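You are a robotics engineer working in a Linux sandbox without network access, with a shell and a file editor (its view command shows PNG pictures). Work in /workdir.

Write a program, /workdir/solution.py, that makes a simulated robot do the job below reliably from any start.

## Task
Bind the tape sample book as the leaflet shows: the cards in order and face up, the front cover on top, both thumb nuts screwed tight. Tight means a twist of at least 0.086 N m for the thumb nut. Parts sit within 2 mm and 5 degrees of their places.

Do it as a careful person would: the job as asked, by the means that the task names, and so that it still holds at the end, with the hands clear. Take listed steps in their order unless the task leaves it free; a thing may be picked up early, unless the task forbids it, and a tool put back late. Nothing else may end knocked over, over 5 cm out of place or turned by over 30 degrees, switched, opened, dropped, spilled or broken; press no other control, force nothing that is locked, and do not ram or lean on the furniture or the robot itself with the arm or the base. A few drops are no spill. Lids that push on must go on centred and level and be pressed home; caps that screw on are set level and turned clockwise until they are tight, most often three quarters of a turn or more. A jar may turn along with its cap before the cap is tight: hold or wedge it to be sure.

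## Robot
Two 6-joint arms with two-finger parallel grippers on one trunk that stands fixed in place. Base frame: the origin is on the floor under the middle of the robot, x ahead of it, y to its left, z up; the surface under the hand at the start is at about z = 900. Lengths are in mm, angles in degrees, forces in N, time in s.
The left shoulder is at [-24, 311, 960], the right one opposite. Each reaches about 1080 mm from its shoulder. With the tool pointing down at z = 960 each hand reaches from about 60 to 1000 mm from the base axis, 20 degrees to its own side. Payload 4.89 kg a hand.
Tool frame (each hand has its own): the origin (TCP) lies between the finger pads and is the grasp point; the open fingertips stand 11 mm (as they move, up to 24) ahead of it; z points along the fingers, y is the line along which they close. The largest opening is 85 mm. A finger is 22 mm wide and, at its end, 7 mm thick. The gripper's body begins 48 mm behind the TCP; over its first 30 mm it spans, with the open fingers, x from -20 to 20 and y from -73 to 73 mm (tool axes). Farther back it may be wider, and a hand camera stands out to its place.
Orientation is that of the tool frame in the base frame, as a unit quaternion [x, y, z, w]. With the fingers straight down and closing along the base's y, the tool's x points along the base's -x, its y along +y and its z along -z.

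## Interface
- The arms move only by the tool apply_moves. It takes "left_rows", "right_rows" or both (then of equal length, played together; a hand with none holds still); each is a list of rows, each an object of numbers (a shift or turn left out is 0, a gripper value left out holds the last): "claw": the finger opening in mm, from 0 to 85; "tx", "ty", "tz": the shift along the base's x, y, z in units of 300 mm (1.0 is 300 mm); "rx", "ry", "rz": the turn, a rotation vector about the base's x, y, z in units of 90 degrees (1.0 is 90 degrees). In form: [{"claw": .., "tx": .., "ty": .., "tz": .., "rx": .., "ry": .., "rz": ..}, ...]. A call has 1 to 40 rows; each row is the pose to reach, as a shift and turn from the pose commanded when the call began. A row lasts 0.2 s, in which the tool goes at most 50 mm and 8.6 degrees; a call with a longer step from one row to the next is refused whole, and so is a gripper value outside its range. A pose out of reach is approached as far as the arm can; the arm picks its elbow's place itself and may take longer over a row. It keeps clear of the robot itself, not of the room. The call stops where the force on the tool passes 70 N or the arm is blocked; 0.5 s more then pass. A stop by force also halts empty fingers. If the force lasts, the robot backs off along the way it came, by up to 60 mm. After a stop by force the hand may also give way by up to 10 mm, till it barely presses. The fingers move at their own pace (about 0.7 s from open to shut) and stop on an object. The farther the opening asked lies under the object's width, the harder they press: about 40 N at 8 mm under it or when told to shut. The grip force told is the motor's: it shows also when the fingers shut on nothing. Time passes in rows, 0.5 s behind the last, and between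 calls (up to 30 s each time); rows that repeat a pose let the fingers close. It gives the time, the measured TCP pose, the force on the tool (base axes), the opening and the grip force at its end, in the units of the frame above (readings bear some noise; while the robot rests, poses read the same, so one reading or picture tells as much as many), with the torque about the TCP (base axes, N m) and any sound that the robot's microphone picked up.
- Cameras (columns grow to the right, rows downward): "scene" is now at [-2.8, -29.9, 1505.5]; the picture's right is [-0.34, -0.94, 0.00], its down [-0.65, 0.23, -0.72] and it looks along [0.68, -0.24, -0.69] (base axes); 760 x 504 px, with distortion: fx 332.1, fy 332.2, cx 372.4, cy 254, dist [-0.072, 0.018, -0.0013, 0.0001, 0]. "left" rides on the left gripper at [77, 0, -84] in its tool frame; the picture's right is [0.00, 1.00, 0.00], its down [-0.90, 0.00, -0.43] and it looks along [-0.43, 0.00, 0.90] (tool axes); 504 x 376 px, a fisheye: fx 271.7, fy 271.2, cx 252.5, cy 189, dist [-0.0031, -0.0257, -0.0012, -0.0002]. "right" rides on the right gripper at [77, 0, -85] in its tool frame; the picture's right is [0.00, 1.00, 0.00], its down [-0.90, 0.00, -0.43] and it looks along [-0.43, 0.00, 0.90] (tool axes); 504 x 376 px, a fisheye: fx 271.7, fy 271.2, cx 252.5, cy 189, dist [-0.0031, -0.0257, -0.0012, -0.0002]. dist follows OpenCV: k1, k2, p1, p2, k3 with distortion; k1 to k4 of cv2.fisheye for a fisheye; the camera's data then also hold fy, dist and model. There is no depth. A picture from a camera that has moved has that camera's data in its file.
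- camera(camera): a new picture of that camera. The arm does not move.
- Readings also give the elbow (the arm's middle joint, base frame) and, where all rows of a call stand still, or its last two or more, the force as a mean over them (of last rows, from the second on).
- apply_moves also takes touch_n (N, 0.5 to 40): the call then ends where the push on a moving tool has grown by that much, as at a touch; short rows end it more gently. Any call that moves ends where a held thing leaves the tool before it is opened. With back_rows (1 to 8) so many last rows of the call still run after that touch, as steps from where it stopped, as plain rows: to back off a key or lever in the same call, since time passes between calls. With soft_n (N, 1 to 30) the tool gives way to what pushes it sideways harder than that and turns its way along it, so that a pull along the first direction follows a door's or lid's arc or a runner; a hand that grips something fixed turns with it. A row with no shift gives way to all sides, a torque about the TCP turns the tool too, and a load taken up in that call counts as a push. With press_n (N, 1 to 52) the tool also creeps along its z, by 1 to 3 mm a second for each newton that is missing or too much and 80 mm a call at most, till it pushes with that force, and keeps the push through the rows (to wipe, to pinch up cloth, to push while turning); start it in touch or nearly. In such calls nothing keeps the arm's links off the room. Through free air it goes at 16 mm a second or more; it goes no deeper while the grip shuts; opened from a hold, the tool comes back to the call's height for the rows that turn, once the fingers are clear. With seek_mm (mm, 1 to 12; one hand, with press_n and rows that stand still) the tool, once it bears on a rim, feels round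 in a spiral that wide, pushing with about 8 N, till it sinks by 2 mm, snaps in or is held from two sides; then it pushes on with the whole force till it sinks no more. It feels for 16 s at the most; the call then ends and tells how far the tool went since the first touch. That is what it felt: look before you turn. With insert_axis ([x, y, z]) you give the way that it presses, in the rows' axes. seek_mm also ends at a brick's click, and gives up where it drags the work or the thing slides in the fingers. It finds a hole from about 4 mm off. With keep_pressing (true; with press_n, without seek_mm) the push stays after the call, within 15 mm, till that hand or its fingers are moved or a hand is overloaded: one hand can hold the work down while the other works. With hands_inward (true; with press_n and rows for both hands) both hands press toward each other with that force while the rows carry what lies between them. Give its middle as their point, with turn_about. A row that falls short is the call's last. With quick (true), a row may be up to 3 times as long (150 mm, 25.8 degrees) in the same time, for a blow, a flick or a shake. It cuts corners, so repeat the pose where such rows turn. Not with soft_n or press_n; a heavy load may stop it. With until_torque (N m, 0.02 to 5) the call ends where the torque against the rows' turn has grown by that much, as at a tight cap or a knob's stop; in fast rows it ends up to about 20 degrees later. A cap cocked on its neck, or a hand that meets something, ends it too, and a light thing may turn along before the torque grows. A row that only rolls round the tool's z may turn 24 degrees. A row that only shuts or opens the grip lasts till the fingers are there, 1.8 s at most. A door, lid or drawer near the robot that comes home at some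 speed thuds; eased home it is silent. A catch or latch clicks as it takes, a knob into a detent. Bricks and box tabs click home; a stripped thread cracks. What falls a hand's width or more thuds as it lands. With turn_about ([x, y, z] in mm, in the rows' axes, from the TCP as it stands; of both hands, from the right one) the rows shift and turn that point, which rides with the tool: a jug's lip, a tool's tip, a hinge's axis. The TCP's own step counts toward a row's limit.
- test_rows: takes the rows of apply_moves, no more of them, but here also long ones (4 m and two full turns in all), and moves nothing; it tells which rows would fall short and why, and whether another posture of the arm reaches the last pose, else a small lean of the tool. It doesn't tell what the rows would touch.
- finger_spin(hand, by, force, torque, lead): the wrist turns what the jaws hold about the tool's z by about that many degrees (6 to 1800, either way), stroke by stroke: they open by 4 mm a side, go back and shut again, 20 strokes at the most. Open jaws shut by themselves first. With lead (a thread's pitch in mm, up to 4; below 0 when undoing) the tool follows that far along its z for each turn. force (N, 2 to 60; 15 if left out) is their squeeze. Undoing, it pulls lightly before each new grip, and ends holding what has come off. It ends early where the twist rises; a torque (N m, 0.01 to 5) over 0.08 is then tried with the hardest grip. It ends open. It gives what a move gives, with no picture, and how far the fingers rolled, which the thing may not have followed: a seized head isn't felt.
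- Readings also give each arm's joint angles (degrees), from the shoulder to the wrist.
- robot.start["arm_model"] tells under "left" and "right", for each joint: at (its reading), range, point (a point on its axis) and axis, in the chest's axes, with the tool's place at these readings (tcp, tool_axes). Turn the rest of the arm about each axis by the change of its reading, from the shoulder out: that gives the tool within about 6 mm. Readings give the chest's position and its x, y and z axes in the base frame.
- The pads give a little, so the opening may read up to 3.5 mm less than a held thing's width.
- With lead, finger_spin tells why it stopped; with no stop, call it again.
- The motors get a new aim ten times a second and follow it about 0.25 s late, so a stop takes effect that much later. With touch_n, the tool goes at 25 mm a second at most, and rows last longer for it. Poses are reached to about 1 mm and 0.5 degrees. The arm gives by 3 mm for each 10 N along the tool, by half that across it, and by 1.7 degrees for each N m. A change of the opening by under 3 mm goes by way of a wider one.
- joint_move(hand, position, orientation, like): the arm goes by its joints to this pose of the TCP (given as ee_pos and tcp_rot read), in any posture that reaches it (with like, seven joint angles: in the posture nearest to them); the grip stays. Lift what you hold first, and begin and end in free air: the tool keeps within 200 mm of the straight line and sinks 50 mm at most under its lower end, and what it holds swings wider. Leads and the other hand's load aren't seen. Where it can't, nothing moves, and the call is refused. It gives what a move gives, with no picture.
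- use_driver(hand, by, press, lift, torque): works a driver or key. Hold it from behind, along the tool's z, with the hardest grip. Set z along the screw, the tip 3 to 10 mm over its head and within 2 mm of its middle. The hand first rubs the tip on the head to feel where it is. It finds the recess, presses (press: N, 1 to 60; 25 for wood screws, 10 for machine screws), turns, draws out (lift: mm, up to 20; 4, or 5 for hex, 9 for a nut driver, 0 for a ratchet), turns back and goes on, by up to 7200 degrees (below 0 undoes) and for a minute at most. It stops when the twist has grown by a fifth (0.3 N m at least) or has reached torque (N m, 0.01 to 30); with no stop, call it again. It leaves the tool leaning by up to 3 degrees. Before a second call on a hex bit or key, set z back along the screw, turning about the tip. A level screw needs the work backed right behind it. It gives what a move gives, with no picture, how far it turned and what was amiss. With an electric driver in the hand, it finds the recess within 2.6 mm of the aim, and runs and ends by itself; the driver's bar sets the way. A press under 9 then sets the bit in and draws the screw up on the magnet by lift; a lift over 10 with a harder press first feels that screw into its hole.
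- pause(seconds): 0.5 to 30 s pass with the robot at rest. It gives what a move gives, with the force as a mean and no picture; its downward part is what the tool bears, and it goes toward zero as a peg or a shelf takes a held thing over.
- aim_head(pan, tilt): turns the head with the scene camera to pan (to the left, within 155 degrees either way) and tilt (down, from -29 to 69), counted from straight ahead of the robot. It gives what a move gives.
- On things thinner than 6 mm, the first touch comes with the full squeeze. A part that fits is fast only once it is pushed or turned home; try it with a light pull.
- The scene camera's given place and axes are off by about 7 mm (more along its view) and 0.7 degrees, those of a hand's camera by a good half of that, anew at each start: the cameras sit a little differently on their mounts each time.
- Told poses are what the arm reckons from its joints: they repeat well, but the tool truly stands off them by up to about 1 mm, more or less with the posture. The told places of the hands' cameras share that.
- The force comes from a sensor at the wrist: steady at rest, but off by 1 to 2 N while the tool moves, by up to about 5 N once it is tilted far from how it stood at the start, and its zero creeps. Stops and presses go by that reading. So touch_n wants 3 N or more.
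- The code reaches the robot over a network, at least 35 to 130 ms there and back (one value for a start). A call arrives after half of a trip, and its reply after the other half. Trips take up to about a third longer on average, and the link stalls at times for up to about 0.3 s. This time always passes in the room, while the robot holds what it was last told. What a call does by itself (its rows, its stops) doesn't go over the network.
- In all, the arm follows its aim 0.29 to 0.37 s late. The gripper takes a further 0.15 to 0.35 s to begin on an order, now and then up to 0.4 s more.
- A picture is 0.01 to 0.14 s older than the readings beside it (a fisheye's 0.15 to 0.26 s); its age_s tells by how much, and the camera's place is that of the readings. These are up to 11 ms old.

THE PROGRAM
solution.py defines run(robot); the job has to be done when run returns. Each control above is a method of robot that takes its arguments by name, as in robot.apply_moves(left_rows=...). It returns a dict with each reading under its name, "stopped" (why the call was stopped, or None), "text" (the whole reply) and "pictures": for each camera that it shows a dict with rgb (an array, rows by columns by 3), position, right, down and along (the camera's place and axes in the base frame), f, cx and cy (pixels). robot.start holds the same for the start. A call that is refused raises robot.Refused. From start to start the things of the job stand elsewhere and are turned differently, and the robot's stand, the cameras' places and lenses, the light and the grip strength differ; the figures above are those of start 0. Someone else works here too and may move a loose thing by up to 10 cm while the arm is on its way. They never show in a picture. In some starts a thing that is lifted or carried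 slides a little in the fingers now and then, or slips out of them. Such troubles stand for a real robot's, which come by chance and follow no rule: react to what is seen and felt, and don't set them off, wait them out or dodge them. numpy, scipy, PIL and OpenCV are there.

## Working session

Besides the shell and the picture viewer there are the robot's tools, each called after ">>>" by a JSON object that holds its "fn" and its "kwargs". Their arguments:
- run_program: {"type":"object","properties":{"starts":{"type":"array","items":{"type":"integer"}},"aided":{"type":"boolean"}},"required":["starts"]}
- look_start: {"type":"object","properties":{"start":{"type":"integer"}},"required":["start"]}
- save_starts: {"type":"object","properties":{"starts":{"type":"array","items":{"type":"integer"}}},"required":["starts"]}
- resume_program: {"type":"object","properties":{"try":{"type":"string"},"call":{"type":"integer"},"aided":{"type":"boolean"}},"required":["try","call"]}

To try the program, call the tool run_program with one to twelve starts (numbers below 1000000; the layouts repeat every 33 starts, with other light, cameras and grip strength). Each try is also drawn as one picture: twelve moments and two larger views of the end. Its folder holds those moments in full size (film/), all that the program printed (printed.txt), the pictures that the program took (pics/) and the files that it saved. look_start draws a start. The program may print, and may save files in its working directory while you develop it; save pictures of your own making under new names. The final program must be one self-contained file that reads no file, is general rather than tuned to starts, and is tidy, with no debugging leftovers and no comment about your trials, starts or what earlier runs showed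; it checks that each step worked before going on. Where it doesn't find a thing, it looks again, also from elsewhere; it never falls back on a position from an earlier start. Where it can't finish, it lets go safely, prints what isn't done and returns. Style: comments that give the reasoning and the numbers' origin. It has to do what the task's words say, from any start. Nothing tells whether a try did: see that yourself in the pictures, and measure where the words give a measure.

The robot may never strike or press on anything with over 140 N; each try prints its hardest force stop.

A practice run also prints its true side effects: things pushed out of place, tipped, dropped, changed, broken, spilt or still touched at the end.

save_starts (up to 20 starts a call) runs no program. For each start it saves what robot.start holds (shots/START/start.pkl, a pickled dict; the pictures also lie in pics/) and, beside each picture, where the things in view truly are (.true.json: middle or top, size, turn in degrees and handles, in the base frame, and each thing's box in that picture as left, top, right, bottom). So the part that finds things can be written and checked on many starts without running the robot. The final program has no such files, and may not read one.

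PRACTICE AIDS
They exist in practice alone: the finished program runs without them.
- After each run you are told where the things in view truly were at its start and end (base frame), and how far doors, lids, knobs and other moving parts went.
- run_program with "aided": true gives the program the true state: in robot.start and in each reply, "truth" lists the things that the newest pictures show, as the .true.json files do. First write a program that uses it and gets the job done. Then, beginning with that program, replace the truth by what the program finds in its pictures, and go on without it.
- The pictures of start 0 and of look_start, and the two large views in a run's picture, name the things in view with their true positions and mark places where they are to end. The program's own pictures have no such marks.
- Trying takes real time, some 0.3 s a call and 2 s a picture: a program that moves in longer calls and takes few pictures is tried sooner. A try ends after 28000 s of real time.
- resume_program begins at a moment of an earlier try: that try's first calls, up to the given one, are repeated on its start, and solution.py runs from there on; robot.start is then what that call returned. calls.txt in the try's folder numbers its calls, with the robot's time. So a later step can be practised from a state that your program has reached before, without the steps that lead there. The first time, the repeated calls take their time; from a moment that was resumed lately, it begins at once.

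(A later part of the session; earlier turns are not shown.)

```bash
cd /workdir && cat src/30_arm.py && cat src/40_plan.py
```

```text
# --------------------------------------------------------------------------
# The arms
# --------------------------------------------------------------------------
DOWN = np.diag([-1.0, 1.0, -1.0])      # fingers down, camera on the robot's side
# From robot.start["arm_model"], for the right arm: the base joint's place, the wrist's offset to
# the left of the arm's plane, upper arm plus forearm, and the two wrist links.
ARM_BASE = np.array([60.0, -420.0, 960.0])
WRIST_OFFSET, ARM_LENGTH, WRIST_LINK, TOOL_LENGTH = 134.0, 817.0, 100.0, 242.0
ROLL_LIMIT = 175.0
# The shoulder's housing hangs level with the table top. With the base joint turned outward by
# 30 degrees it meets the edge of a table that stands as near as the robot's stand allows.
BASE_LIMIT = -28.0
# The fingertips travel at this height: over the posts with their nuts, and no higher.
TRAVEL_Z = POST_TOP + 18.0


class Trouble(Exception):
    """A step did not work; the message says why."""


def hand_boxes(opening):
    """One half of the hand (y above 0) as boxes in tool axes, each as two opposite corners:
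    fingertip, finger, knuckle, links, body with wrist, camera."""
    half, tip = opening / 2, finger_reach(opening)
    return np.array([[(-11, half, tip - 15), (11, half + 8, tip)],
                     [(-11, half, tip - 38), (11, half + 14, tip - 15)],
                     [(-20, 0, -78), (20, half + 32, tip - 38)],
                     [(-12, 0, -80), (12, max(half + 32, 62), -40)],
                     [(-40, 0, -290), (40, 40, -78)],
                     [(40, 0, -115), (100, 25, -65)]], float)


@functools.lru_cache(maxsize=64)
def hand_points(opening):
    """Points all over the hand, in tool axes."""
    shares = np.array(list(itertools.product((0, 1), (0, 1), np.linspace(0, 1, 5))))
    points = np.vstack([low + shares * (high - low) for low, high in hand_boxes(opening)])
    return np.vstack([points, points * (1, -1, 1)])


def hand_gap(tool, opening, points):
    """How near the hand at tool comes to any of these points."""
    local = place(inverse(tool), points)[:, None]
    local[..., 1] = np.abs(local[..., 1])
    boxes = hand_boxes(opening)
    outside = np.maximum(np.maximum(boxes[:, 0] - local, local - boxes[:, 1]), 0)
    return np.linalg.norm(outside, axis=-1).min(initial=np.inf)


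def tip_height(tool, opening):
    """The height of the fingers' lowest corner; a finger is 22 mm wide and 7 mm thick."""
    return (tool[2, 3] + finger_reach(opening) * tool[2, 2]
            - 11.0 * abs(tool[2, 0]) - (opening / 2 + 7.0) * abs(tool[2, 1]))


def tips_at(x, y, z, opening, yaw, lean=0.0, azimuth=0.0):
    """The tool's pose with the fingertips over (x, y) and their lowest corner at height z. The hand
    is turned from DOWN by yaw; then its wrist leans towards azimuth."""
    axes = turn("z", azimuth) @ turn("y", lean) @ turn("z", yaw - azimuth) @ DOWN
    tool = pose((x, y, z) - finger_reach(opening) * axes[:, 2], axes)
    return shifted(tool, z=z - tip_height(tool, opening))


class Hand:
    """One arm: where its tool is, where it may go, and its moves."""

    def __init__(self, robot, side):
        self.robot, self.side, self.leaflet = robot, side, None
        self.mirror = np.diag([1.0, 1.0 if side == "right" else -1.0, 1.0, 1.0])
        self._note(robot.start)

    def _note(self, reply, aim=None):
        """Takes the readings and returns why the call stopped. Rows count from the commanded
        pose (aim), which the tool misses by a chance 0.5 mm; so a reading corrects the aim by
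        a quarter only, unless it is far off or the call was stopped."""
        def reading(name):
            return reply[f"{self.side}_{name}"]

        self.tool = pose(reading("ee_pos"), Rotation.from_quat(reading("tcp_rot")).as_matrix())
        self.opening, self.force, self.moment = reading("grip_width"), reading("ft_force"), reading("moment")
        self.aim = self.tool
        if aim is not None and not reply["stopped"]:
            off = inverse(aim) @ self.tool
            shift, swing = off[:3, 3], rotvec(off[:3, :3])
            if np.linalg.norm(shift) < 2.0 and np.linalg.norm(swing) < 1.2:
                self.aim = aim @ nudge(np.r_[shift, swing] / 4)
        return reply["stopped"]

    def tip_z(self):
        return tip_height(self.tool, self.opening)

    # ---- where the arm can go --------------------------------------------
    def posture(self, tool):
        """For a tool pose: the base joint, the roll joint, and where the forearm ends.
        The left arm is worked out as the right one's mirror image."""
        tool = self.mirror @ tool @ self.mirror
        wrist = tool[:3, 3] - TOOL_LENGTH * tool[:3, 2]
        dx, dy = wrist[:2] - ARM_BASE[:2]
        base = np.arctan2(dy, dx) - np.arcsin(min(1.0, WRIST_OFFSET / np.hypot(dx, dy)))
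        left = np.array([-np.sin(base), np.cos(base), 0.0])
        link = np.cross(left, tool[:3, 2])
        link /= np.linalg.norm(link)
        roll = np.arctan2(np.cross(link, tool[:3, 0]) @ tool[:3, 2], link @ tool[:3, 0])
        return np.degrees(base), np.degrees(roll), wrist + WRIST_LINK * link - WRIST_OFFSET * left

    def can_be(self, tool, opening, spare=1.0):
        """Whether the arm reaches tool clear of its limits, the table's edge and the leaflet.
        Plans ask for more to spare than the moves that carry them out."""
        base, roll, forearm = self.posture(tool)
        if (base < BASE_LIMIT - 1 + spare or abs(roll) > ROLL_LIMIT - 1 - 2 * spare
                or np.linalg.norm(forearm - ARM_BASE) > ARM_LENGTH - 4 - 6 * spare):
            return False
        if self.leaflet is None:
            return True
        # The leaflet's face leans back by 36 degrees. The forearm's end is a ball of 70 mm.
        y, x_from, x_to = self.leaflet
        points = np.vstack([place(tool, hand_points(opening)), self.mirror[:3, :3] @ forearm])
        before = 0.81 * (points[:, 1] - y) + 0.59 * (points[:, 2] - TABLE_Z)
        beside = np.maximum(x_from - points[:, 0], points[:, 0] - x_to)
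        gaps = np.hypot(np.maximum(before, 0), np.maximum(beside, 0))
        return bool(min(gaps.min(), gaps[-1] - 70.0) > 3 + 3 * spare)

    def way(self, start, goal, step=40.0, swing=7.5):
        """Poses from start to goal, at most step mm and swing degrees apart, easing in and out.
        The roll goes the way that the wrist's stops allow, which may be the long one."""
        cross = np.cross(start[:3, 2], goal[:3, 2])
        lean = cross * np.arcsin(min(1.0, np.linalg.norm(cross))) / (np.linalg.norm(cross) + 1e-12)
        roll = yaw_of((cv2.Rodrigues(lean)[0] @ start[:3, :3]).T @ goal[:3, :3])
        (base0, roll0, _), (base1, roll1, _) = self.posture(start), self.posture(goal)
        by_joints = ((roll1 - base1) - (roll0 - base0)) * self.mirror[1, 1]
        roll = by_joints + wrap(roll - by_joints)
        shift = goal[:3, 3] - start[:3, 3]
        count = max(np.linalg.norm(shift) / step, np.hypot(np.degrees(np.linalg.norm(lean)), roll) / swing)
        strides = np.ones(max(1, int(np.ceil(count))))
        if len(strides) > 1:
            strides = np.r_[0.5, strides[1:], 0.5]
        return [pose(start[:3, 3] + t * shift, cv2.Rodrigues(t * lean)[0] @ start[:3, :3] @ turn("z", t * roll))
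                for t in np.cumsum(strides) / strides.sum()]

    def can_follow(self, frames, opening, spare=1.0):
        rolls = [self.posture(frame)[1] for frame in frames]
        return np.abs(np.diff(rolls)).max(initial=0) < 90 and all(self.can_be(f, opening, spare) for f in frames)

    # ---- moves -----------------------------------------------------------
    def play(self, frames, claw=None, **options):
        """Runs through these tool poses. Returns why it stopped early, or None."""
        # 20 rows turn by 150 degrees at most, so no rotation vector wraps round.
        for first in range(0, len(frames), 20):
            rows, part = [], frames[first:first + 20]
            for frame in part:
                values = np.r_[(frame[:3, 3] - self.aim[:3, 3]) / 300, rotvec(frame[:3, :3] @ self.aim[:3, :3].T) / 90]
                rows.append(dict(zip(("tx", "ty", "tz", "rx", "ry", "rz"), values.tolist())))
                if claw is not None:
                    rows[-1]["claw"] = float(claw)
            stopped = self._note(self.robot.apply_moves(**{f"{self.side}_rows": rows}, **options), part[-1])
            if stopped:
                return stopped
        return None

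    def follow(self, frames, claw=None):
        """Plays poses through free air. It rests at the end, since pictures are 0.25 s old."""
        stopped = self.play(frames + frames[-1:], claw)
        if stopped or np.linalg.norm(self.tool[:3, 3] - frames[-1][:3, 3]) > 14.0:
            raise Trouble(stopped or f"the {self.side} arm fell short")

    def move(self, goal, claw=None, step=40.0, swing=7.5):
        self.follow(self.way(self.aim, goal, step, swing), claw)

    def rise(self, by, step=15.0):
        self.move(shifted(self.aim, z=by), step=step)

    def lower(self, goal, step, force=4.0):
        """Goes down to goal, or until something bears; returns how far above goal it ends.
        The force reading is noisy in motion, so a touch counts when it comes twice at one height."""
        for _ in range(8):
            before = self.tool[2, 3]
            stopped = self.play(self.way(self.aim, goal, step), touch_n=force)
            if not stopped or before - self.tool[2, 3] < 0.6:
                break
        return self.tool[2, 3] - goal[2, 3]

    def set_claw(self, opening):
        self.play([self.aim] * 2, np.clip(opening, 0.0, 85.0))

    def travel(self, goal, claw=None, step=40.0):
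        """Up to the travel height, across, and down to goal. A large turn is made well to the
        left of the leaflet, and as far left as the shoulder needs."""
        opening = self.opening if claw is None else claw
        swing = np.linalg.norm(rotvec(self.aim[:3, :3].T @ goal[:3, :3]))
        if np.linalg.norm((goal - self.aim)[:2, 3]) < 4.0 and swing < 4.0:
            return self.move(goal, claw, step=15.0)

        def raised(tool):
            return shifted(tool, z=max(0.0, TRAVEL_Z - tip_height(tool, min(opening, self.opening))))

        start, end = raised(self.aim), raised(goal)
        routes = [[start, end]] if swing < 25 else []
        height = max(start[2, 3], end[2, 3]) + 5
        for left, near in itertools.product((0.0, 60.0, 120.0, 180.0), (end, start)):
            y = near[1, 3] if self.leaflet is None else max(near[1, 3], self.leaflet[0] + 110.0)
            hub = (np.clip(near[0, 3], 450.0, 750.0), y + left, height)
            routes.append([start, pose(hub, start[:3, :3]), pose(hub, end[:3, :3]), end])
        if start[2, 3] > self.aim[2, 3] + 1.0:
            self.move(start, step=15.0)
        for route in routes:
            stops = [self.aim] + route[1:] + [goal]
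            legs = [self.way(a, b, step) for a, b in zip(stops, stops[1:]) if not np.allclose(a, b, atol=1e-6)]
            frames = [frame for leg in legs for frame in leg + leg[-1:]][:-1] or [goal]
            if self.can_follow(frames, opening, spare=0.0):
                return self.follow(frames, claw)
        raise Trouble("there is no clear way for the arm")

    def press(self, depth):
        """Aims this much deeper than the surface that the tool touches; the arm's give makes the force."""
        goal = shifted(self.aim, z=-depth)
        if not self.play(self.way(self.aim, goal, step=2.5) + [goal]):
            self.aim = goal

    def spin(self, degrees, torque):
        """Turns a nut clockwise, following its thread. Returns why it stopped early, or None."""
        return self._note(self.robot.finger_spin(hand=self.side, by=degrees, force=15, torque=torque, lead=NUT_PITCH))

    def rest(self):
        """Stands still for a moment, which gives steady force readings."""
        self._note(self.robot.pause(seconds=0.6), self.aim)


# --------------------------------------------------------------------------
# Plans: how to take hold of things. Obstacles are clouds of points.
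# --------------------------------------------------------------------------
CARRY_Z = TRAVEL_Z + 10.0       # of a carried sheet's top face; the fingertips are 4 to 10 mm under it
NUT_OPENING = 32.0              # 7 mm to spare on each side of a nut
NUT_TIPS = 4.0                  # the fingertips hold a nut this far above its underside, by its head
FREE_STROKE, HELD_STROKE = 180, 120     # degrees: finger_spin's full stroke, and one that is asked for singly


def sheet_points(name, frame):
    body = grid(np.linspace(-HALF_LENGTH, HALF_LENGTH, 26), np.linspace(-HALF_WIDTH, HALF_WIDTH, 8)).reshape(-1, 3)
    tab = [(TAB_X[name] + x, -HALF_WIDTH - TAB_OUT, 0) for x in (-TAB_HALF, 0, TAB_HALF) if name in CARDS]
    return place(frame, np.vstack([body, *tab]))


def rail_points(frame):
    """The rest's two rails under a card that lies on it: 10 mm wide, and as long as the cards' spacing."""
    points = place(frame, grid((-57.0, -47.0, 47.0, 57.0), np.linspace(-44.0, 44.0, 12)).reshape(-1, 3))
    points[:, 2] = RAIL_TOP
    return points


def nut_points(frame):
    return place(frame, [turn("z", angle) @ (NUT_RADIUS, 0, NUT_HEIGHT) for angle in range(0, 360, 30)])


def fingers_fit(tool, opening, obstacles):
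    """Whether the hand keeps off the table, and 3 mm aside of the obstacles. Fingertips may
    graze the top of a thing, as they must to pick a card off it."""
    return tip_height(tool, opening) > TABLE_Z - 0.8 and hand_gap(tool, opening, obstacles - (0, 0, 4.0)) > 3.0


class Grip:
    """The fingers take a sheet by its long edges. flip tells at which end the camera is, pitch
    (degrees) how the hand leans along the sheet and along (mm) where the pads hold it. They
    reach 3 mm and more under it, or, where it lies flat on something, just to its underside."""

    def __init__(self, name, flip, pitch, along, shallow):
        axes = turn("y", pitch) @ turn("z", 0 if flip else 180) @ DOWN
        depth = THICK[name] + (0.5 if shallow else 3.0 + abs(pitch) / 12)
        # A leaning pad crosses the sheet's edge with one corner; lower is that corner's side.
        lower, slope, sunk = np.sign(pitch) or 1.0, np.tan(np.radians(abs(pitch))), depth - THICK[name] / 2
        half = (min(sunk / (slope + 1e-9), 22.0 * np.cos(np.radians(pitch))) + sunk * slope) / 2
        # The pad must bear on 10 mm of the edge, and clear the index tab or bear squarely on it.
        from_tab = abs(along - TAB_X.get(name, 999))
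        on_tab = from_tab <= max(half - 5.0, 3.0)
        self.sound = half > 5.0 and (on_tab or from_tab >= TAB_HALF + half + 3.0)
        self.width = 2 * HALF_WIDTH + TAB_OUT * on_tab
        self.opening = self.width + 16.0
        corner = np.array([along + lower * (half - sunk * slope), -TAB_OUT / 2 * on_tab, -depth])
        tip = corner - lower * 11.0 * turn("y", pitch)[:, 0]
        self.tool = pose(tip - finger_reach(self.width - 2) * axes[:, 2], axes)      # in the sheet's frame
        self.cost = abs(pitch) + abs(along) / 3 + 3 * on_tab + 2 * flip + 60 * shallow


@functools.lru_cache(maxsize=None)
def grips(name):
    """All sound grips on a sheet, the plainest first."""
    choices = itertools.product((0, 1), range(-36, 37, 3), range(-30, 31, 3), (False, True))
    return sorted((grip for grip in itertools.starmap(functools.partial(Grip, name), choices) if grip.sound),
                  key=lambda grip: grip.cost)


def usable_grips(hand, name, frame, obstacles, spare=1.0):
    """The grips with which the hand can pick up a sheet at frame, the plainest first."""
    for grip in grips(name):
        tool = frame @ grip.tool
        if (all(hand.can_be(t, grip.opening, spare) for t in (tool, at_height(frame, CARRY_Z) @ grip.tool))
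                and all(fingers_fit(tool, opening, obstacles) for opening in (grip.width, grip.opening))):
            yield grip


def serves(hand, grip, name, book, spare=1.0):
    """Whether a sheet in this grip can be brought down on the book."""
    low, high = (at_height(book, z) @ grip.tool for z in (LEVEL[name] + 3.0, CARRY_Z))
    camera_z = place(low, (77.0, 0.0, -85.0))[2]
    return camera_z > RAIL_TOP + 40.0 and hand.can_be(low, grip.opening, spare) and hand.can_be(high, grip.opening, spare)


def plan_rake(hand, frame, distance, obstacles):
    """Tool poses between which two fingertips, 60 mm apart, draw a card sideways to the robot's left.
    A hand that leans that way reaches nearer to the shoulder than one that grips."""
    left = frame[:3, 1] * np.sign(frame[1, 1])
    for lean in range(25, 51, 5):
        # The fingers' leading edge starts 10 mm short of the card; the camera is on the upper side.
        x, y, z = frame[:3, 3] - left * (HALF_WIDTH + 10.0 + 11.0 * np.cos(np.radians(lean)))
        start = tips_at(x, y, max(z - 6.0, TABLE_Z), 60.0, bearing(left), lean, bearing(left))
        end = shifted(start, *(left[:2] * (distance + 7.0)))
        if (all(hand.can_be(tool, 60.0) for tool in (start, end, shifted(start, z=TRAVEL_Z - z + 6.0)))
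                and fingers_fit(start, 60.0, obstacles)):
            return start, end
    return None


def plan_slide(hand, book, obstacles, suits):
    """The shortest slide of the book to a pose that suits: the tool's pose at its start and its
    end, and the book's pose then. It keeps 8 mm from the obstacles, and right of their leftmost
    one, beyond which the table ends."""
    def clear(frame):
        outside = np.abs(place(inverse(frame), obstacles)[:, :2]) - (HALF_LENGTH, HALF_WIDTH + TAB_OUT)
        return outside.max(axis=1).min() > 8.0

    shifts = itertools.product(range(-40, 41, 20), range(-20, 161, 20), range(-90, 91, 15))
    for dx, dy, dyaw in sorted(shifts, key=lambda s: np.hypot(s[0], s[1]) + abs(s[2]))[1:]:
        path = [shifted(book @ lying(0, 0, 0, t * dyaw), t * dx, t * dy) for t in np.linspace(0, 1, 9)]
        if sheet_points("back", path[-1])[:, 1].max() > obstacles[:, 1].max() + 25.0 or not all(map(clear, path[2:])):
            continue
        for flip in (180.0, 0.0):
            tools = [tips_at(*frame[:2, 3], TABLE_Z + 0.5, 2 * HALF_WIDTH, yaw_of(frame) + flip) for frame in path]
            if hand.can_follow(tools, 76.0) and fingers_fit(tools[0], 76.0, obstacles) and suits(path[-1]):
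                return tools[0], tools[-1], path[-1]
    return None


def strokes(hand, book, post, stroke):
    """Ways to stand for turning the nut on a post: the hand's first yaw, and its poses over a stroke.
    finger_spin rolls clockwise from there, and up to 15 degrees more where it tightens."""
    x, y, z = place(book, POSTS[post])
    for yaw in sorted(range(-180, 180, 15), key=lambda yaw: abs(yaw - 90)):
        tools = [tips_at(x, y, z + NUT_TIPS, 2 * NUT_RADIUS, yaw - a) for a in range(-15, stroke + 31, 15)]
        if hand.can_follow(tools, NUT_OPENING):
            yield yaw, tools


def plan_hold(right, left, book, post, spare=1.0):
    """Where the left fingertips press on the cover while the right hand turns the nut on this
    post, and the right hand's first yaw. The robot doesn't keep its hands apart, so the plan does:
    the left one presses on the far corner, leans away, and turns its slim side to the right one."""
    far, nut = -np.sign(POSTS[post, 0]), place(book, POSTS[post])
    corner, ways = place(book, (far * 60.0, -12.0, 0.0)), None
    # Beyond these slants from the book's length it would lean over the other nut or the right hand.
    for slant, lean in itertools.product(sorted(range(-105, 61, 15), key=abs), (35.0, 40.0)):
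        towards = book[:3, :3] @ (turn("z", slant)[:, 0] * (far, 1, 1))
        away = corner + 50.0 * towards - nut
        tool = tips_at(*corner, 0.0, bearing(away) + 180.0, lean, bearing(towards))
        approach = [tool] + [shifted(tool, z=20.0) @ pose((0, 0, -back)) for back in (0, 40, 80, 120)]
        if not left.can_follow(approach, 0.0, spare):
            continue
        ways = list(strokes(right, book, post, HELD_STROKE)) if ways is None else ways
        for yaw, tools in ways:
            swept = np.vstack([place(t, hand_points(NUT_OPENING)) for t in tools])
            if all(hand_gap(t, 0.0, swept) > 12.0 + 2 * spare for t in approach):
                return tool, yaw
    return None
```

```bash
cd /workdir && cat src/50_job.py
```

```text
# --------------------------------------------------------------------------
# The job
# --------------------------------------------------------------------------
# The part of the table that the right arm can work on (x from, x to, y from, y to).
WORK_AREA = (220.0, 1020.0, -640.0, -20.0)
SURVEY_LINES = (-300.0, -190.0, -400.0)        # the y of a survey, and of those that follow if it fails
LEFT_PARK = pose((350.0, 330.0, 1180.0), DOWN)
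ATTEMPTS = 9
# Where a part is tried next (mm) if it stands on a post's tip. The tips lead in from 1.5 mm off.
SEARCH = [(0.0, 0.0), (0.0, 0.0)] + [1.7 * turn("z", angle)[:2, 0] for angle in (0, 180, 60, 240, 120, 300)]
# Tight is 0.086 N m. About twice that leaves room for the sensor's 0.02 N m of noise, and is far
# under the 2 N m or so at which a brass M5 thread strips.
TWIST = 0.18
# A nut has 4.8 mm or six turns to go. Five are made with the book lying free: only when the
# nut meets the cover would the book turn along.
FREE_TURNS = 1800.0


class Binder:
    def __init__(self, robot):
        self.robot, self.optics = robot, Optics()
        self.right, self.left = Hand(robot, "right"), Hand(robot, "left")
        self.top, self.book = "back", None      # the book's uppermost sheet, and its pose
        self.loose = {}                         # where each unbound sheet was last seen
        self.nuts = []                          # likewise for the nuts
        self.rails = np.zeros((0, 3))
        self.bumps = []                         # fingertip places at which this step met something
        self.homes = {}                         # where each sheet was first picked up
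        self.held_width = 0.0                   # of the thing in the hand, ...
        self.returns = []                       # ... and the tool poses at which it can be put down
        self.turned = [0.0, 0.0]                # how far the nut on each post has been turned

    def obstacles(self, without=None):
        sheets = {**self.loose, self.top: self.book}
        clouds = [sheet_points(name, frame) for name, frame in sheets.items() if name != without]
        if without != self.top:
            clouds += [place(at_height(self.book, z), POSTS) for z in np.arange(POST_TOP, TABLE_Z, -8.0)]
        return np.vstack([self.rails, *clouds, *self.bumps, *map(nut_points, self.nuts)])

    # ---- looking ---------------------------------------------------------
    def look(self):
        picture = self.robot.camera(camera="right")["pictures"]["right"]
        return View(picture, self.right.tool, self.right.opening, self.optics)

    def survey(self, y):
        """Four pictures along the table from 315 mm above it; each covers about 280 mm."""
        views = []
        for x, lean in ((370, 0), (520, 0), (680, 0), (820, -10)):
            self.right.travel(pose((x, y, 1130), turn("y", lean) @ DOWN), claw=85)
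            views.append(self.look())
        return views

    def heights(self, name):
        """Where a sheet's top face may be: in the book, or on a rest, the table or the posts."""
        if name == self.top:
            return [LEVEL[name]]
        return [z + THICK[name] for z in (RAIL_TOP, TABLE_Z, POST_TOP - 8.0)]

    def search(self, name):
        for y in SURVEY_LINES:
            frame = find_sheet(self.survey(y), name, WORK_AREA, self.heights(name))
            if frame is not None:
                return frame
        raise Trouble(f"the {name} sheet is nowhere to be seen face up")

    def settled(self, view, name, frame):
        """A sheet that seems about level and at a height where it can lie is taken to lie just so."""
        z = min(self.heights(name)[:2] + [LEVEL[name]], key=lambda z: abs(z - frame[2, 3]))
        if name != self.top and (tilt_of(frame) > 3.0 or abs(z - frame[2, 3]) > 3.0):
            return frame
        return levelled(Fit([view], name, levelled(frame, z), slack=(2.0, 1.0), reach=3.0).frame, z)

    def close_look(self, name, frame, grip):
        """A sheet's pose from close above frame, or None if it isn't there. The look is from over the
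        grip if there is one, so that the camera errs just as it does for the sheet in the hand."""
        tools = (shifted(frame @ g.tool, z=35.0) for g in ([grip] if grip else []) + grips(name))
        tool = next((tool for tool in tools if self.right.can_be(tool, 85.0)), None)
        if tool is None:
            return None
        self.right.travel(tool, claw=85)
        view = self.look()
        fit = Fit([view], name, frame, slack=(5.0, 4.0), reach=7.0)
        frame = fit.frame if fit.whole else find_sheet([view], name, around(frame, 50.0), self.heights(name))
        return None if frame is None else self.settled(view, name, frame)

    def sight(self, name, frame, grip=None):
        """Where a sheet is now; it was last seen at frame, but may have been moved since."""
        seen = self.close_look(name, frame, grip)
        if seen is None:
            frame = self.search(name)
            seen = self.close_look(name, frame, grip)
        return frame if seen is None else seen

    def sight_book(self, grip=None):
        self.book = self.sight(self.top, self.book, grip)

    def nut_guesses(self, views):
        """Likely places of loose nuts: not on a sheet, and not at the leaflet."""
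        y_from = WORK_AREA[2] if self.right.leaflet is None else self.right.leaflet[0] + 25.0
        taken = np.vstack([self.rails, *(sheet_points(n, f) for n, f in {**self.loose, self.top: self.book}.items())])
        guesses = rough_nuts(views, (*WORK_AREA[:2], y_from, self.rails[:, 1].max() + 50.0))
        return [g for g in guesses if np.linalg.norm(taken[:, :2] - g[:2, 3], axis=1).min() > NUT_RADIUS - 2]

    def sight_nut(self, guess, reach):
        """The nut near guess as seen from straight above, or None. The camera is 77 mm off the TCP."""
        x, y, z = guess[:3, 3]
        tools = (shifted(tips_at(x, y, max(TRAVEL_Z, z + 35.0), 85.0, yaw), *turn("z", yaw)[:2, 0] * 65.0)
                 for yaw in (0, 45, -45, 90, -90, 135, -135))
        tool = next((tool for tool in tools if self.right.can_be(tool, 85.0)), None)
        if tool is None:
            return None
        self.right.travel(tool, claw=85)
        fit = NutFit(self.look(), guess, reach)
        return fit.frame if fit.good else None

    # ---- getting ready -----------------------------------------------------
    def prepare(self):
        """Finds everything, and the camera's error. The left hand starts over the work and makes way."""
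        self.left.move(at_height(LEFT_PARK, self.left.aim[2, 3]), claw=0)
        self.right.move(at_height(self.right.aim, max(self.right.aim[2, 3], 1200.0)))
        self.right.move(pose((420, -300, 1200), DOWN))
        views, sheets = [], {}
        for y in SURVEY_LINES:
            views = self.survey(y)
            self.optics.wood = wood_hue(views)
            self.right.leaflet = self.right.leaflet or find_leaflet(views, WORK_AREA)
            for name in ORDER:
                frame = find_sheet(views, name, WORK_AREA, self.heights(name)[:2])
                if frame is not None:
                    sheets[name] = frame
            if len(sheets) == len(ORDER) and self.right.leaflet:
                break
        else:
            raise Trouble("not seen: " + (", ".join(name for name in ORDER if name not in sheets) or "the leaflet"))
        for yaw in (0, -90, 90):
            self.right.travel(pose((*sheets["back"][:2, 3], 1020), turn("z", yaw) @ DOWN))
            views.append(self.look())
        # The survey tells a rest's height from the table's, 14 mm lower, but no more than that.
        for name, frame in sheets.items():
            sheets[name] = levelled(frame, min(self.heights(name)[:2], key=lambda z: abs(z - frame[2, 3] - 3.0)))
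        if calibrate(self.optics, views, sheets) > 0.6:
            raise Trouble("the pictures don't agree with each other")
        for name, frame in sheets.items():
            sheets[name] = levelled(Fit(views, name, frame, slack=(0.5, 0.3), reach=9.0).frame, frame[2, 3])
        self.book, self.loose = sheets.pop("back"), sheets
        self.rails = np.vstack([rail_points(frame) for frame in sheets.values() if frame[2, 3] > RAIL_TOP])
        self.nuts = self.nut_guesses(views)[:2]
        return True

    # ---- handling ----------------------------------------------------------
    def close_on(self, tool, opening, width, what):
        """Goes down round a thing and grips it, 8 mm under its width for the full squeeze."""
        hand = self.right
        hand.travel(shifted(tool, z=16.0), claw=opening)
        if hand.lower(tool, step=2.5) > 2.0:
            self.bumps.append(place(hand.tool, [(0, side * (opening / 2 + 4), finger_reach(opening)) for side in (-1, 1)]))
            raise Trouble(f"a finger met something beside {what}")
        hand.set_claw(width - 8.0)
        if not self.holds(width):
            raise Trouble(f"the fingers closed to {hand.opening} mm, which isn't {what}")

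    def holds(self, width):
        """The pads give, so the opening reads up to 3.5 mm less than the width."""
        return -3.5 < self.right.opening - width < 2.5

    def put_down(self):
        """Sets what the hand holds down where it came from; failing that, right where it is."""
        hand = self.right
        for tool in self.returns:
            try:
                hand.travel(shifted(tool, z=20.0), step=30.0)
                break
            except (Trouble, self.robot.Refused):
                continue
        hand.lower(shifted(hand.aim, z=TABLE_Z - hand.tip_z()), step=2.0)

    def let_go(self):
        """Leaves both hands empty and above the work, from wherever a step broke off."""
        hand = self.right
        hand.rest()
        self.lift_left_hand()
        if self.returns and hand.opening > self.held_width - 5.0:
            self.put_down()
        self.returns = []
        if hand.tip_z() < TRAVEL_Z - 1.0:
            hand.set_claw(hand.opening + 14.0)
            hand.rise(TRAVEL_Z - hand.tip_z())

    def lift_left_hand(self):
        """Up, back along its own axis as it came, and home."""
        hand = self.left
        if hand.tool[1, 3] < LEFT_PARK[1, 3] - 50.0:
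            hand.rise(20.0 + hand.tool[2, 3] - hand.aim[2, 3])
            hand.move(hand.aim @ pose((0, 0, -120.0)))
            hand.move(LEFT_PARK)

    def slide_book(self, suits):
        """Slides the book over the table to where the arms can work on it."""
        hand = self.right
        self.sight_book()
        plan = plan_slide(hand, self.book, self.obstacles(without=self.top), suits)
        if plan is None:
            raise Trouble("the book lies out of the arms' reach")
        start, end, book = plan
        hand.travel(shifted(start, z=40.0), claw=76.0)
        if hand.lower(start, step=2.5) > 2.0:
            raise Trouble("a finger met something beside the book")
        hand.set_claw(2 * HALF_WIDTH - 4.0)
        hand.move(end, step=10.0, swing=4.0)
        hand.set_claw(76.0)
        self.book = book
        self.sight_book()

    # ---- sheets ------------------------------------------------------------
    def rake(self, name, distance):
        """Draws a card along its rest towards the robot's left, and first any card in its way."""
        hand, frame = self.right, self.loose[name]
        side = np.sign(frame[1, 1])
        for other in list(self.loose):
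            x, y, _ = place(inverse(frame), self.loose[other][:3, 3])
            # 85 mm from middle to middle leave room for a finger between two cards.
            if other != name and abs(x) < 100.0 and 0.0 < side * y < distance + 80.0:
                self.rake(other, distance + 85.0 - side * y)
        plan = plan_rake(hand, frame, distance, self.obstacles(without=name))
        if plan is None:
            raise Trouble(f"the {name} sheet lies out of the arm's reach")
        start, end = plan
        hand.travel(shifted(start, z=16.0), claw=60.0)
        if hand.lower(start, step=2.5) > 2.0:
            raise Trouble(f"a finger met something beside the {name} sheet")
        hand.move(end, step=6.0)
        self.loose[name] = shifted(frame, *(side * distance * frame[:2, 1]))

    def choose_grip(self, name):
        """The grip for taking a sheet to the book. Where there is none, moves either and returns None."""
        hand, frame, obstacles = self.right, self.loose[name], self.obstacles(without=name)
        usable = usable_grips(hand, name, frame, obstacles)
        plainest = next(usable, None)
        if plainest is None:
            for distance in range(30, 121, 10):
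                moved = shifted(frame, *(np.sign(frame[1, 1]) * distance * frame[:2, 1]))
                if next(usable_grips(hand, name, moved, self.rails, spare=2.5), None):
                    return self.rake(name, distance)
            raise Trouble(f"the {name} sheet lies out of the arm's reach")
        # Rather than lean much more than it must, the hand turns the book out of its wrist's dead angle.
        fair = [plainest, *itertools.takewhile(lambda grip: grip.cost < plainest.cost + 12, usable)]
        grip = next((grip for grip in fair if serves(hand, grip, name, self.book)), None)
        if grip is None:
            self.slide_book(lambda book: any(serves(hand, grip, name, book, spare=3.0) for grip in fair[:8]))
        return grip

    def in_hand(self, name, held, view):
        """Where the held sheet is in the tool's axes; it may have slid since held was measured."""
        fit = Fit([view], name, view.tool @ held, slack=(3.0, 3.0), reach=7.0)
        if not (fit.good and self.holds(self.held_width)):
            raise Trouble(f"the {name} sheet isn't in the hand as it should be")
        return inverse(view.tool) @ fit.frame

    def check_book(self, view):
        """With a part in the hand: is the book still where it was seen?"""
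        fit = Fit([view], self.top, self.book, slack=(1.0, 0.5), reach=6.0)
        if not fit.good or hole_gap(fit.frame, self.book) > 3.5:
            raise Trouble("the book isn't where it was")

    def thread(self, name, held):
        """Brings the holes of the held sheet over the posts and lowers it onto them."""
        hand = self.right
        for offset in SEARCH:
            goal = shifted(at_height(self.book, POST_TOP + THICK[name] + 4.0), *offset)
            for _ in range(3):
                hand.travel(goal @ inverse(held), step=15.0)
                held = self.in_hand(name, held, self.look())
                if hole_gap(hand.tool @ held, goal) < 0.8:
                    break
            # 10 mm down, the holes are 6 mm on the posts. A sheet that stands on one post tips instead.
            if hand.lower(shifted(hand.aim, z=-10.0), step=1.0, force=3.0) < 2.0:
                held = self.in_hand(name, held, self.look())
                if tilt_of(hand.tool @ held) < 3.0:
                    return
            hand.rise(POST_TOP + 8.0 - hand.tip_z())
        raise Trouble(f"the {name} sheet doesn't go onto the posts")

    def transfer(self, name, grip):
        """Takes a sheet from where it lies to the book."""
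        hand, frame = self.right, self.loose[name]
        self.close_on(frame @ grip.tool, grip.opening, grip.width, f"the {name} sheet")
        held = inverse(hand.tool) @ frame
        self.returns = [place_ @ grip.tool for place_ in (self.homes.setdefault(name, frame), frame)]
        self.held_width = grip.width
        # From right above, the sheet would hide the book. So it stops 80 mm aside for a look.
        asides = (at_height(self.book @ pose((0, y, 0)), CARRY_Z) @ grip.tool for y in (-80.0, 80.0))
        hand.travel(max(asides, key=lambda tool: (hand.can_be(tool, grip.width), tool[1, 3])), step=30.0)
        view = self.look()
        held = self.in_hand(name, held, view)
        self.check_book(view.without(sheet_points(name, hand.tool @ held)))
        self.thread(name, held)
        # The fingertips stop just over the stack, clear of its tabs; the sheet slides down the rest.
        hand.lower(shifted(hand.aim, z=LEVEL[self.top] + 1.2 - hand.tip_z()), step=2.5, force=5.0)
        self.returns = []
        hand.set_claw(grip.opening)
        self.loose[name] = at_height(self.book, LEVEL[name])

    def press_home(self, frame):
        """A sheet that hangs askew on the posts is pushed down between them."""
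        hand = self.right
        tools = (tips_at(*place(frame, (0, 10, 0))[:2], LEVEL[self.top], 0.0, yaw_of(frame) + flip) for flip in (180, 0, 90))
        tool = next((tool for tool in tools if hand.can_be(tool, 0.0)), None)
        if tool is None:
            raise Trouble("the book lies out of the arm's reach")
        hand.travel(shifted(tool, z=TRAVEL_Z - LEVEL[self.top]), claw=0.0)
        hand.lower(tool, step=2.0, force=8.0)
        hand.rise(TRAVEL_Z - hand.tip_z())

    def on_posts(self, frame):
        return hole_gap(frame, self.book) < 3.0 and frame[2, 3] < POST_TOP

    def bind(self, name):
        """Returns True once a picture shows this sheet lying flat on the book."""
        grip = None
        if not self.on_posts(self.loose[name]):
            grip = self.choose_grip(name)
            if grip is None:
                return False
            # A sheet that has fallen onto the book hides it; then the look on the way must do.
            if np.linalg.norm(self.loose[name][:2, 3] - self.book[:2, 3]) > 110.0:
                self.sight_book(grip)
            before = self.loose[name]
            self.loose[name] = self.sight(name, before, grip)
            if hole_gap(self.loose[name], before) > 8.0 or not serves(self.right, grip, name, self.book, spare=0.0):
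                return False
            self.transfer(name, grip)
        frame = self.loose[name] = self.sight(name, self.loose[name], grip)
        if not self.on_posts(frame):
            return False
        if frame[2, 3] > LEVEL[name] + 3.0 or tilt_of(frame) > 3.0:
            self.press_home(frame)
            self.loose[name] = at_height(self.book, LEVEL[name])
            return False
        self.top, self.book = name, levelled(self.loose.pop(name), LEVEL[name])
        return True

    # ---- nuts --------------------------------------------------------------
    def nut_on(self, post):
        """The nut on this post as a close look shows it, or None."""
        guess = at_height(self.book @ pose(POSTS[post]), LEVEL["front"] + 1.5)
        nut = self.sight_nut(guess, reach=3.0)
        return nut if nut is not None and np.linalg.norm(nut[:2, 3] - guess[:2, 3]) < 3.5 else None

    def nut_grip(self, nut):
        """The tool's pose for picking a nut off the table, with room for the fingers, or None."""
        self.nuts = [other for other in self.nuts if np.linalg.norm(other[:2, 3] - nut[:2, 3]) > 1.5 * NUT_RADIUS]
        obstacles = self.obstacles()
        for yaw in sorted(range(-90, 91, 15), key=abs):
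            tool = tips_at(*nut[:2, 3], TABLE_Z + NUT_TIPS, 2 * NUT_RADIUS, yaw)
            if self.right.can_follow([tool, shifted(tool, z=60.0)], NUT_OPENING) and fingers_fit(tool, NUT_OPENING, obstacles):
                return tool
        return None

    def pick_nut(self):
        """Finds a loose nut and grips it. Returns its pose in the tool's axes."""
        for y in SURVEY_LINES:
            guesses = self.nut_guesses(self.survey(y))
            self.nuts = guesses[:2]
            for guess in guesses[:3]:
                nut = self.sight_nut(guess, reach=5.0)
                tool = None if nut is None else self.nut_grip(nut)
                if tool is not None:
                    self.close_on(tool, NUT_OPENING, 2 * NUT_RADIUS, "a nut")
                    self.returns, self.held_width = [tool], 2 * NUT_RADIUS
                    return inverse(tool) @ nut
        raise Trouble("no loose nut is to be seen within reach")

    def seat_nut(self, post, held, yaw):
        """Sets the held nut on a post. On its thread it stands 3.6 mm lower than on its tip."""
        hand = self.right
        x, y, _ = place(self.book, POSTS[post])
        hand.travel(tips_at(x, y, POST_TOP + 30.0, hand.opening, yaw), step=30.0)
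        view = self.look()
        self.check_book(view)
        fit = NutFit(view, hand.tool @ held, reach=4.0)
        slid = (inverse(hand.tool) @ fit.frame)[0, 3] - held[0, 3] if fit.good else 0.0
        if abs(slid) > 2.0 or not self.holds(2 * NUT_RADIUS):
            raise Trouble("the nut has slid in the fingers")
        for dx, dy in SEARCH[1:]:
            above = tips_at(x + dx, y + dy, POST_TOP + NUT_TIPS + 3.0, 2 * NUT_RADIUS, yaw)
            hand.move(above, step=10.0)
            short = hand.lower(shifted(above, z=-10.0), step=1.0)
            if 1.5 < short < 5.2 and self.holds(2 * NUT_RADIUS):
                return
            hand.move(above)
        raise Trouble("the nut doesn't go onto the post")

    def straddle(self, nut, yaw):
        """Brings the open fingers down round a nut on its post. Returns the tool's pose."""
        hand = self.right
        tool = tips_at(*nut[:2, 3], nut[2, 3] + NUT_TIPS - 1.0, 2 * NUT_RADIUS, yaw)
        hand.travel(shifted(tool, z=18.0), claw=NUT_OPENING)
        if hand.lower(tool, step=2.5) > 2.0:
            raise Trouble("a finger met something beside the nut")
        return tool

    def start_nut(self, post):
        """Returns True once a picture shows a nut on this post that has had its free turns."""
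        hand = self.right
        self.sight_book()
        nut = self.nut_on(post)
        if nut is not None and self.turned[post] >= FREE_TURNS:
            return True
        yaw, _ = next(strokes(hand, self.book, post, FREE_STROKE), (None, None))
        if yaw is None:
            self.slide_book(lambda book: any(strokes(hand, book, post, FREE_STROKE)))
            return False
        if nut is None:
            self.turned[post] = 0.0
            self.seat_nut(post, self.pick_nut(), yaw)
            self.returns = []
        else:
            self.straddle(shifted(nut, z=1.5), yaw)
        # Counted beforehand, so that a call that breaks off can't lead to too many turns.
        self.turned[post] += FREE_TURNS / 2
        hand.spin(FREE_TURNS / 2, TWIST)
        return False

    def hold_book(self, tool):
        """Presses the left fingertips on the cover. The arm gives 1 mm for about 1.8 N; with 18 N
        the book's friction on the table alone bears well over TWIST."""
        hand = self.left
        above = shifted(tool, z=20.0)
        hand.move(above @ pose((0, 0, -120.0)), claw=0.0)
        hand.move(above, step=25.0)
        hand.move(shifted(tool, z=7.0), step=8.0)
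        free = hand.force[2]
        if not 1.5 < hand.lower(shifted(tool, z=-5.0), step=1.0) < 9.0:
            raise Trouble("the left hand doesn't feel the cover where it should be")
        hand.press(10.0)
        if hand.force[2] - free < 10.0:
            raise Trouble("the left hand doesn't bear on the cover")

    def measure_twist(self):
        """Grips the nut hard and turns it on by single degrees until the wrist reads TWIST. Returns the reading."""
        hand = self.right
        hand.rest()
        zero, tool = hand.moment[2], hand.aim
        hand.set_claw(0.0)
        for degrees in range(1, 8):
            hand.play([tool @ lying(0, 0, 0, degrees)] * 2)
            if hand.moment[2] - zero > TWIST:
                break
        hand.rest()
        twist = hand.moment[2] - zero if self.holds(2 * NUT_RADIUS) else 0.0
        hand.set_claw(NUT_OPENING)
        return twist

    def tighten(self, post):
        """Returns True once the nut on this post has been measured to be tight."""
        hand = self.right
        self.sight_book()
        plan = plan_hold(hand, self.left, self.book, post)
        if plan is None:
            self.slide_book(lambda book: plan_hold(hand, self.left, book, post, spare=2.5) is not None)
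            return False
        hold, yaw = plan
        nut = self.nut_on(post)
        if nut is None:
            raise Trouble("the nut isn't on its post")
        tool = self.straddle(nut, yaw)
        self.hold_book(hold)
        # One short stroke a call keeps the camera out of the left hand's way.
        for _ in range(8):
            stopped = hand.spin(HELD_STROKE, TWIST)
            hand.move(tool, claw=NUT_OPENING)
            if stopped:
                break
        twist = self.measure_twist()
        self.let_go()
        print(f"Nut {post + 1} bears a twist of {twist:.2f} N m.")
        return twist > 0.75 * TWIST

    # ---- the whole ---------------------------------------------------------
    def persist(self, step, *arguments):
        """Repeats a step, from a fresh look each time, until it has seen its own success."""
        self.bumps, upset = [], False
        for _ in range(ATTEMPTS):
            try:
                if upset:
                    self.let_go()
                upset = False
                if step(*arguments):
                    return True
            except (Trouble, self.robot.Refused) as trouble:
                print(f"Trouble: {trouble}")
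                upset = True
        return False

    def withdraw(self):
        self.let_go()
        self.right.move(at_height(self.right.aim, max(self.right.aim[2, 3], 1080.0)))


def run(robot):
    job = Binder(robot)
    steps = [("find the parts", job.prepare)]
    steps += [(f"put on the {name} sheet", job.bind, name) for name in ORDER[1:]]
    steps += [(f"screw on nut {post + 1}", job.start_nut, post) for post in (0, 1)]
    steps += [(f"tighten nut {post + 1}", job.tighten, post) for post in (0, 1)]
    try:
        while steps and job.persist(*steps[0][1:]):
            steps.pop(0)
        job.withdraw()
    except (Trouble, robot.Refused) as trouble:
        print(f"The hands could not be cleared: {trouble}")
    print("Not done: " + ", ".join(step[0] for step in steps) if steps else "The book is bound and both nuts are tight.")
```

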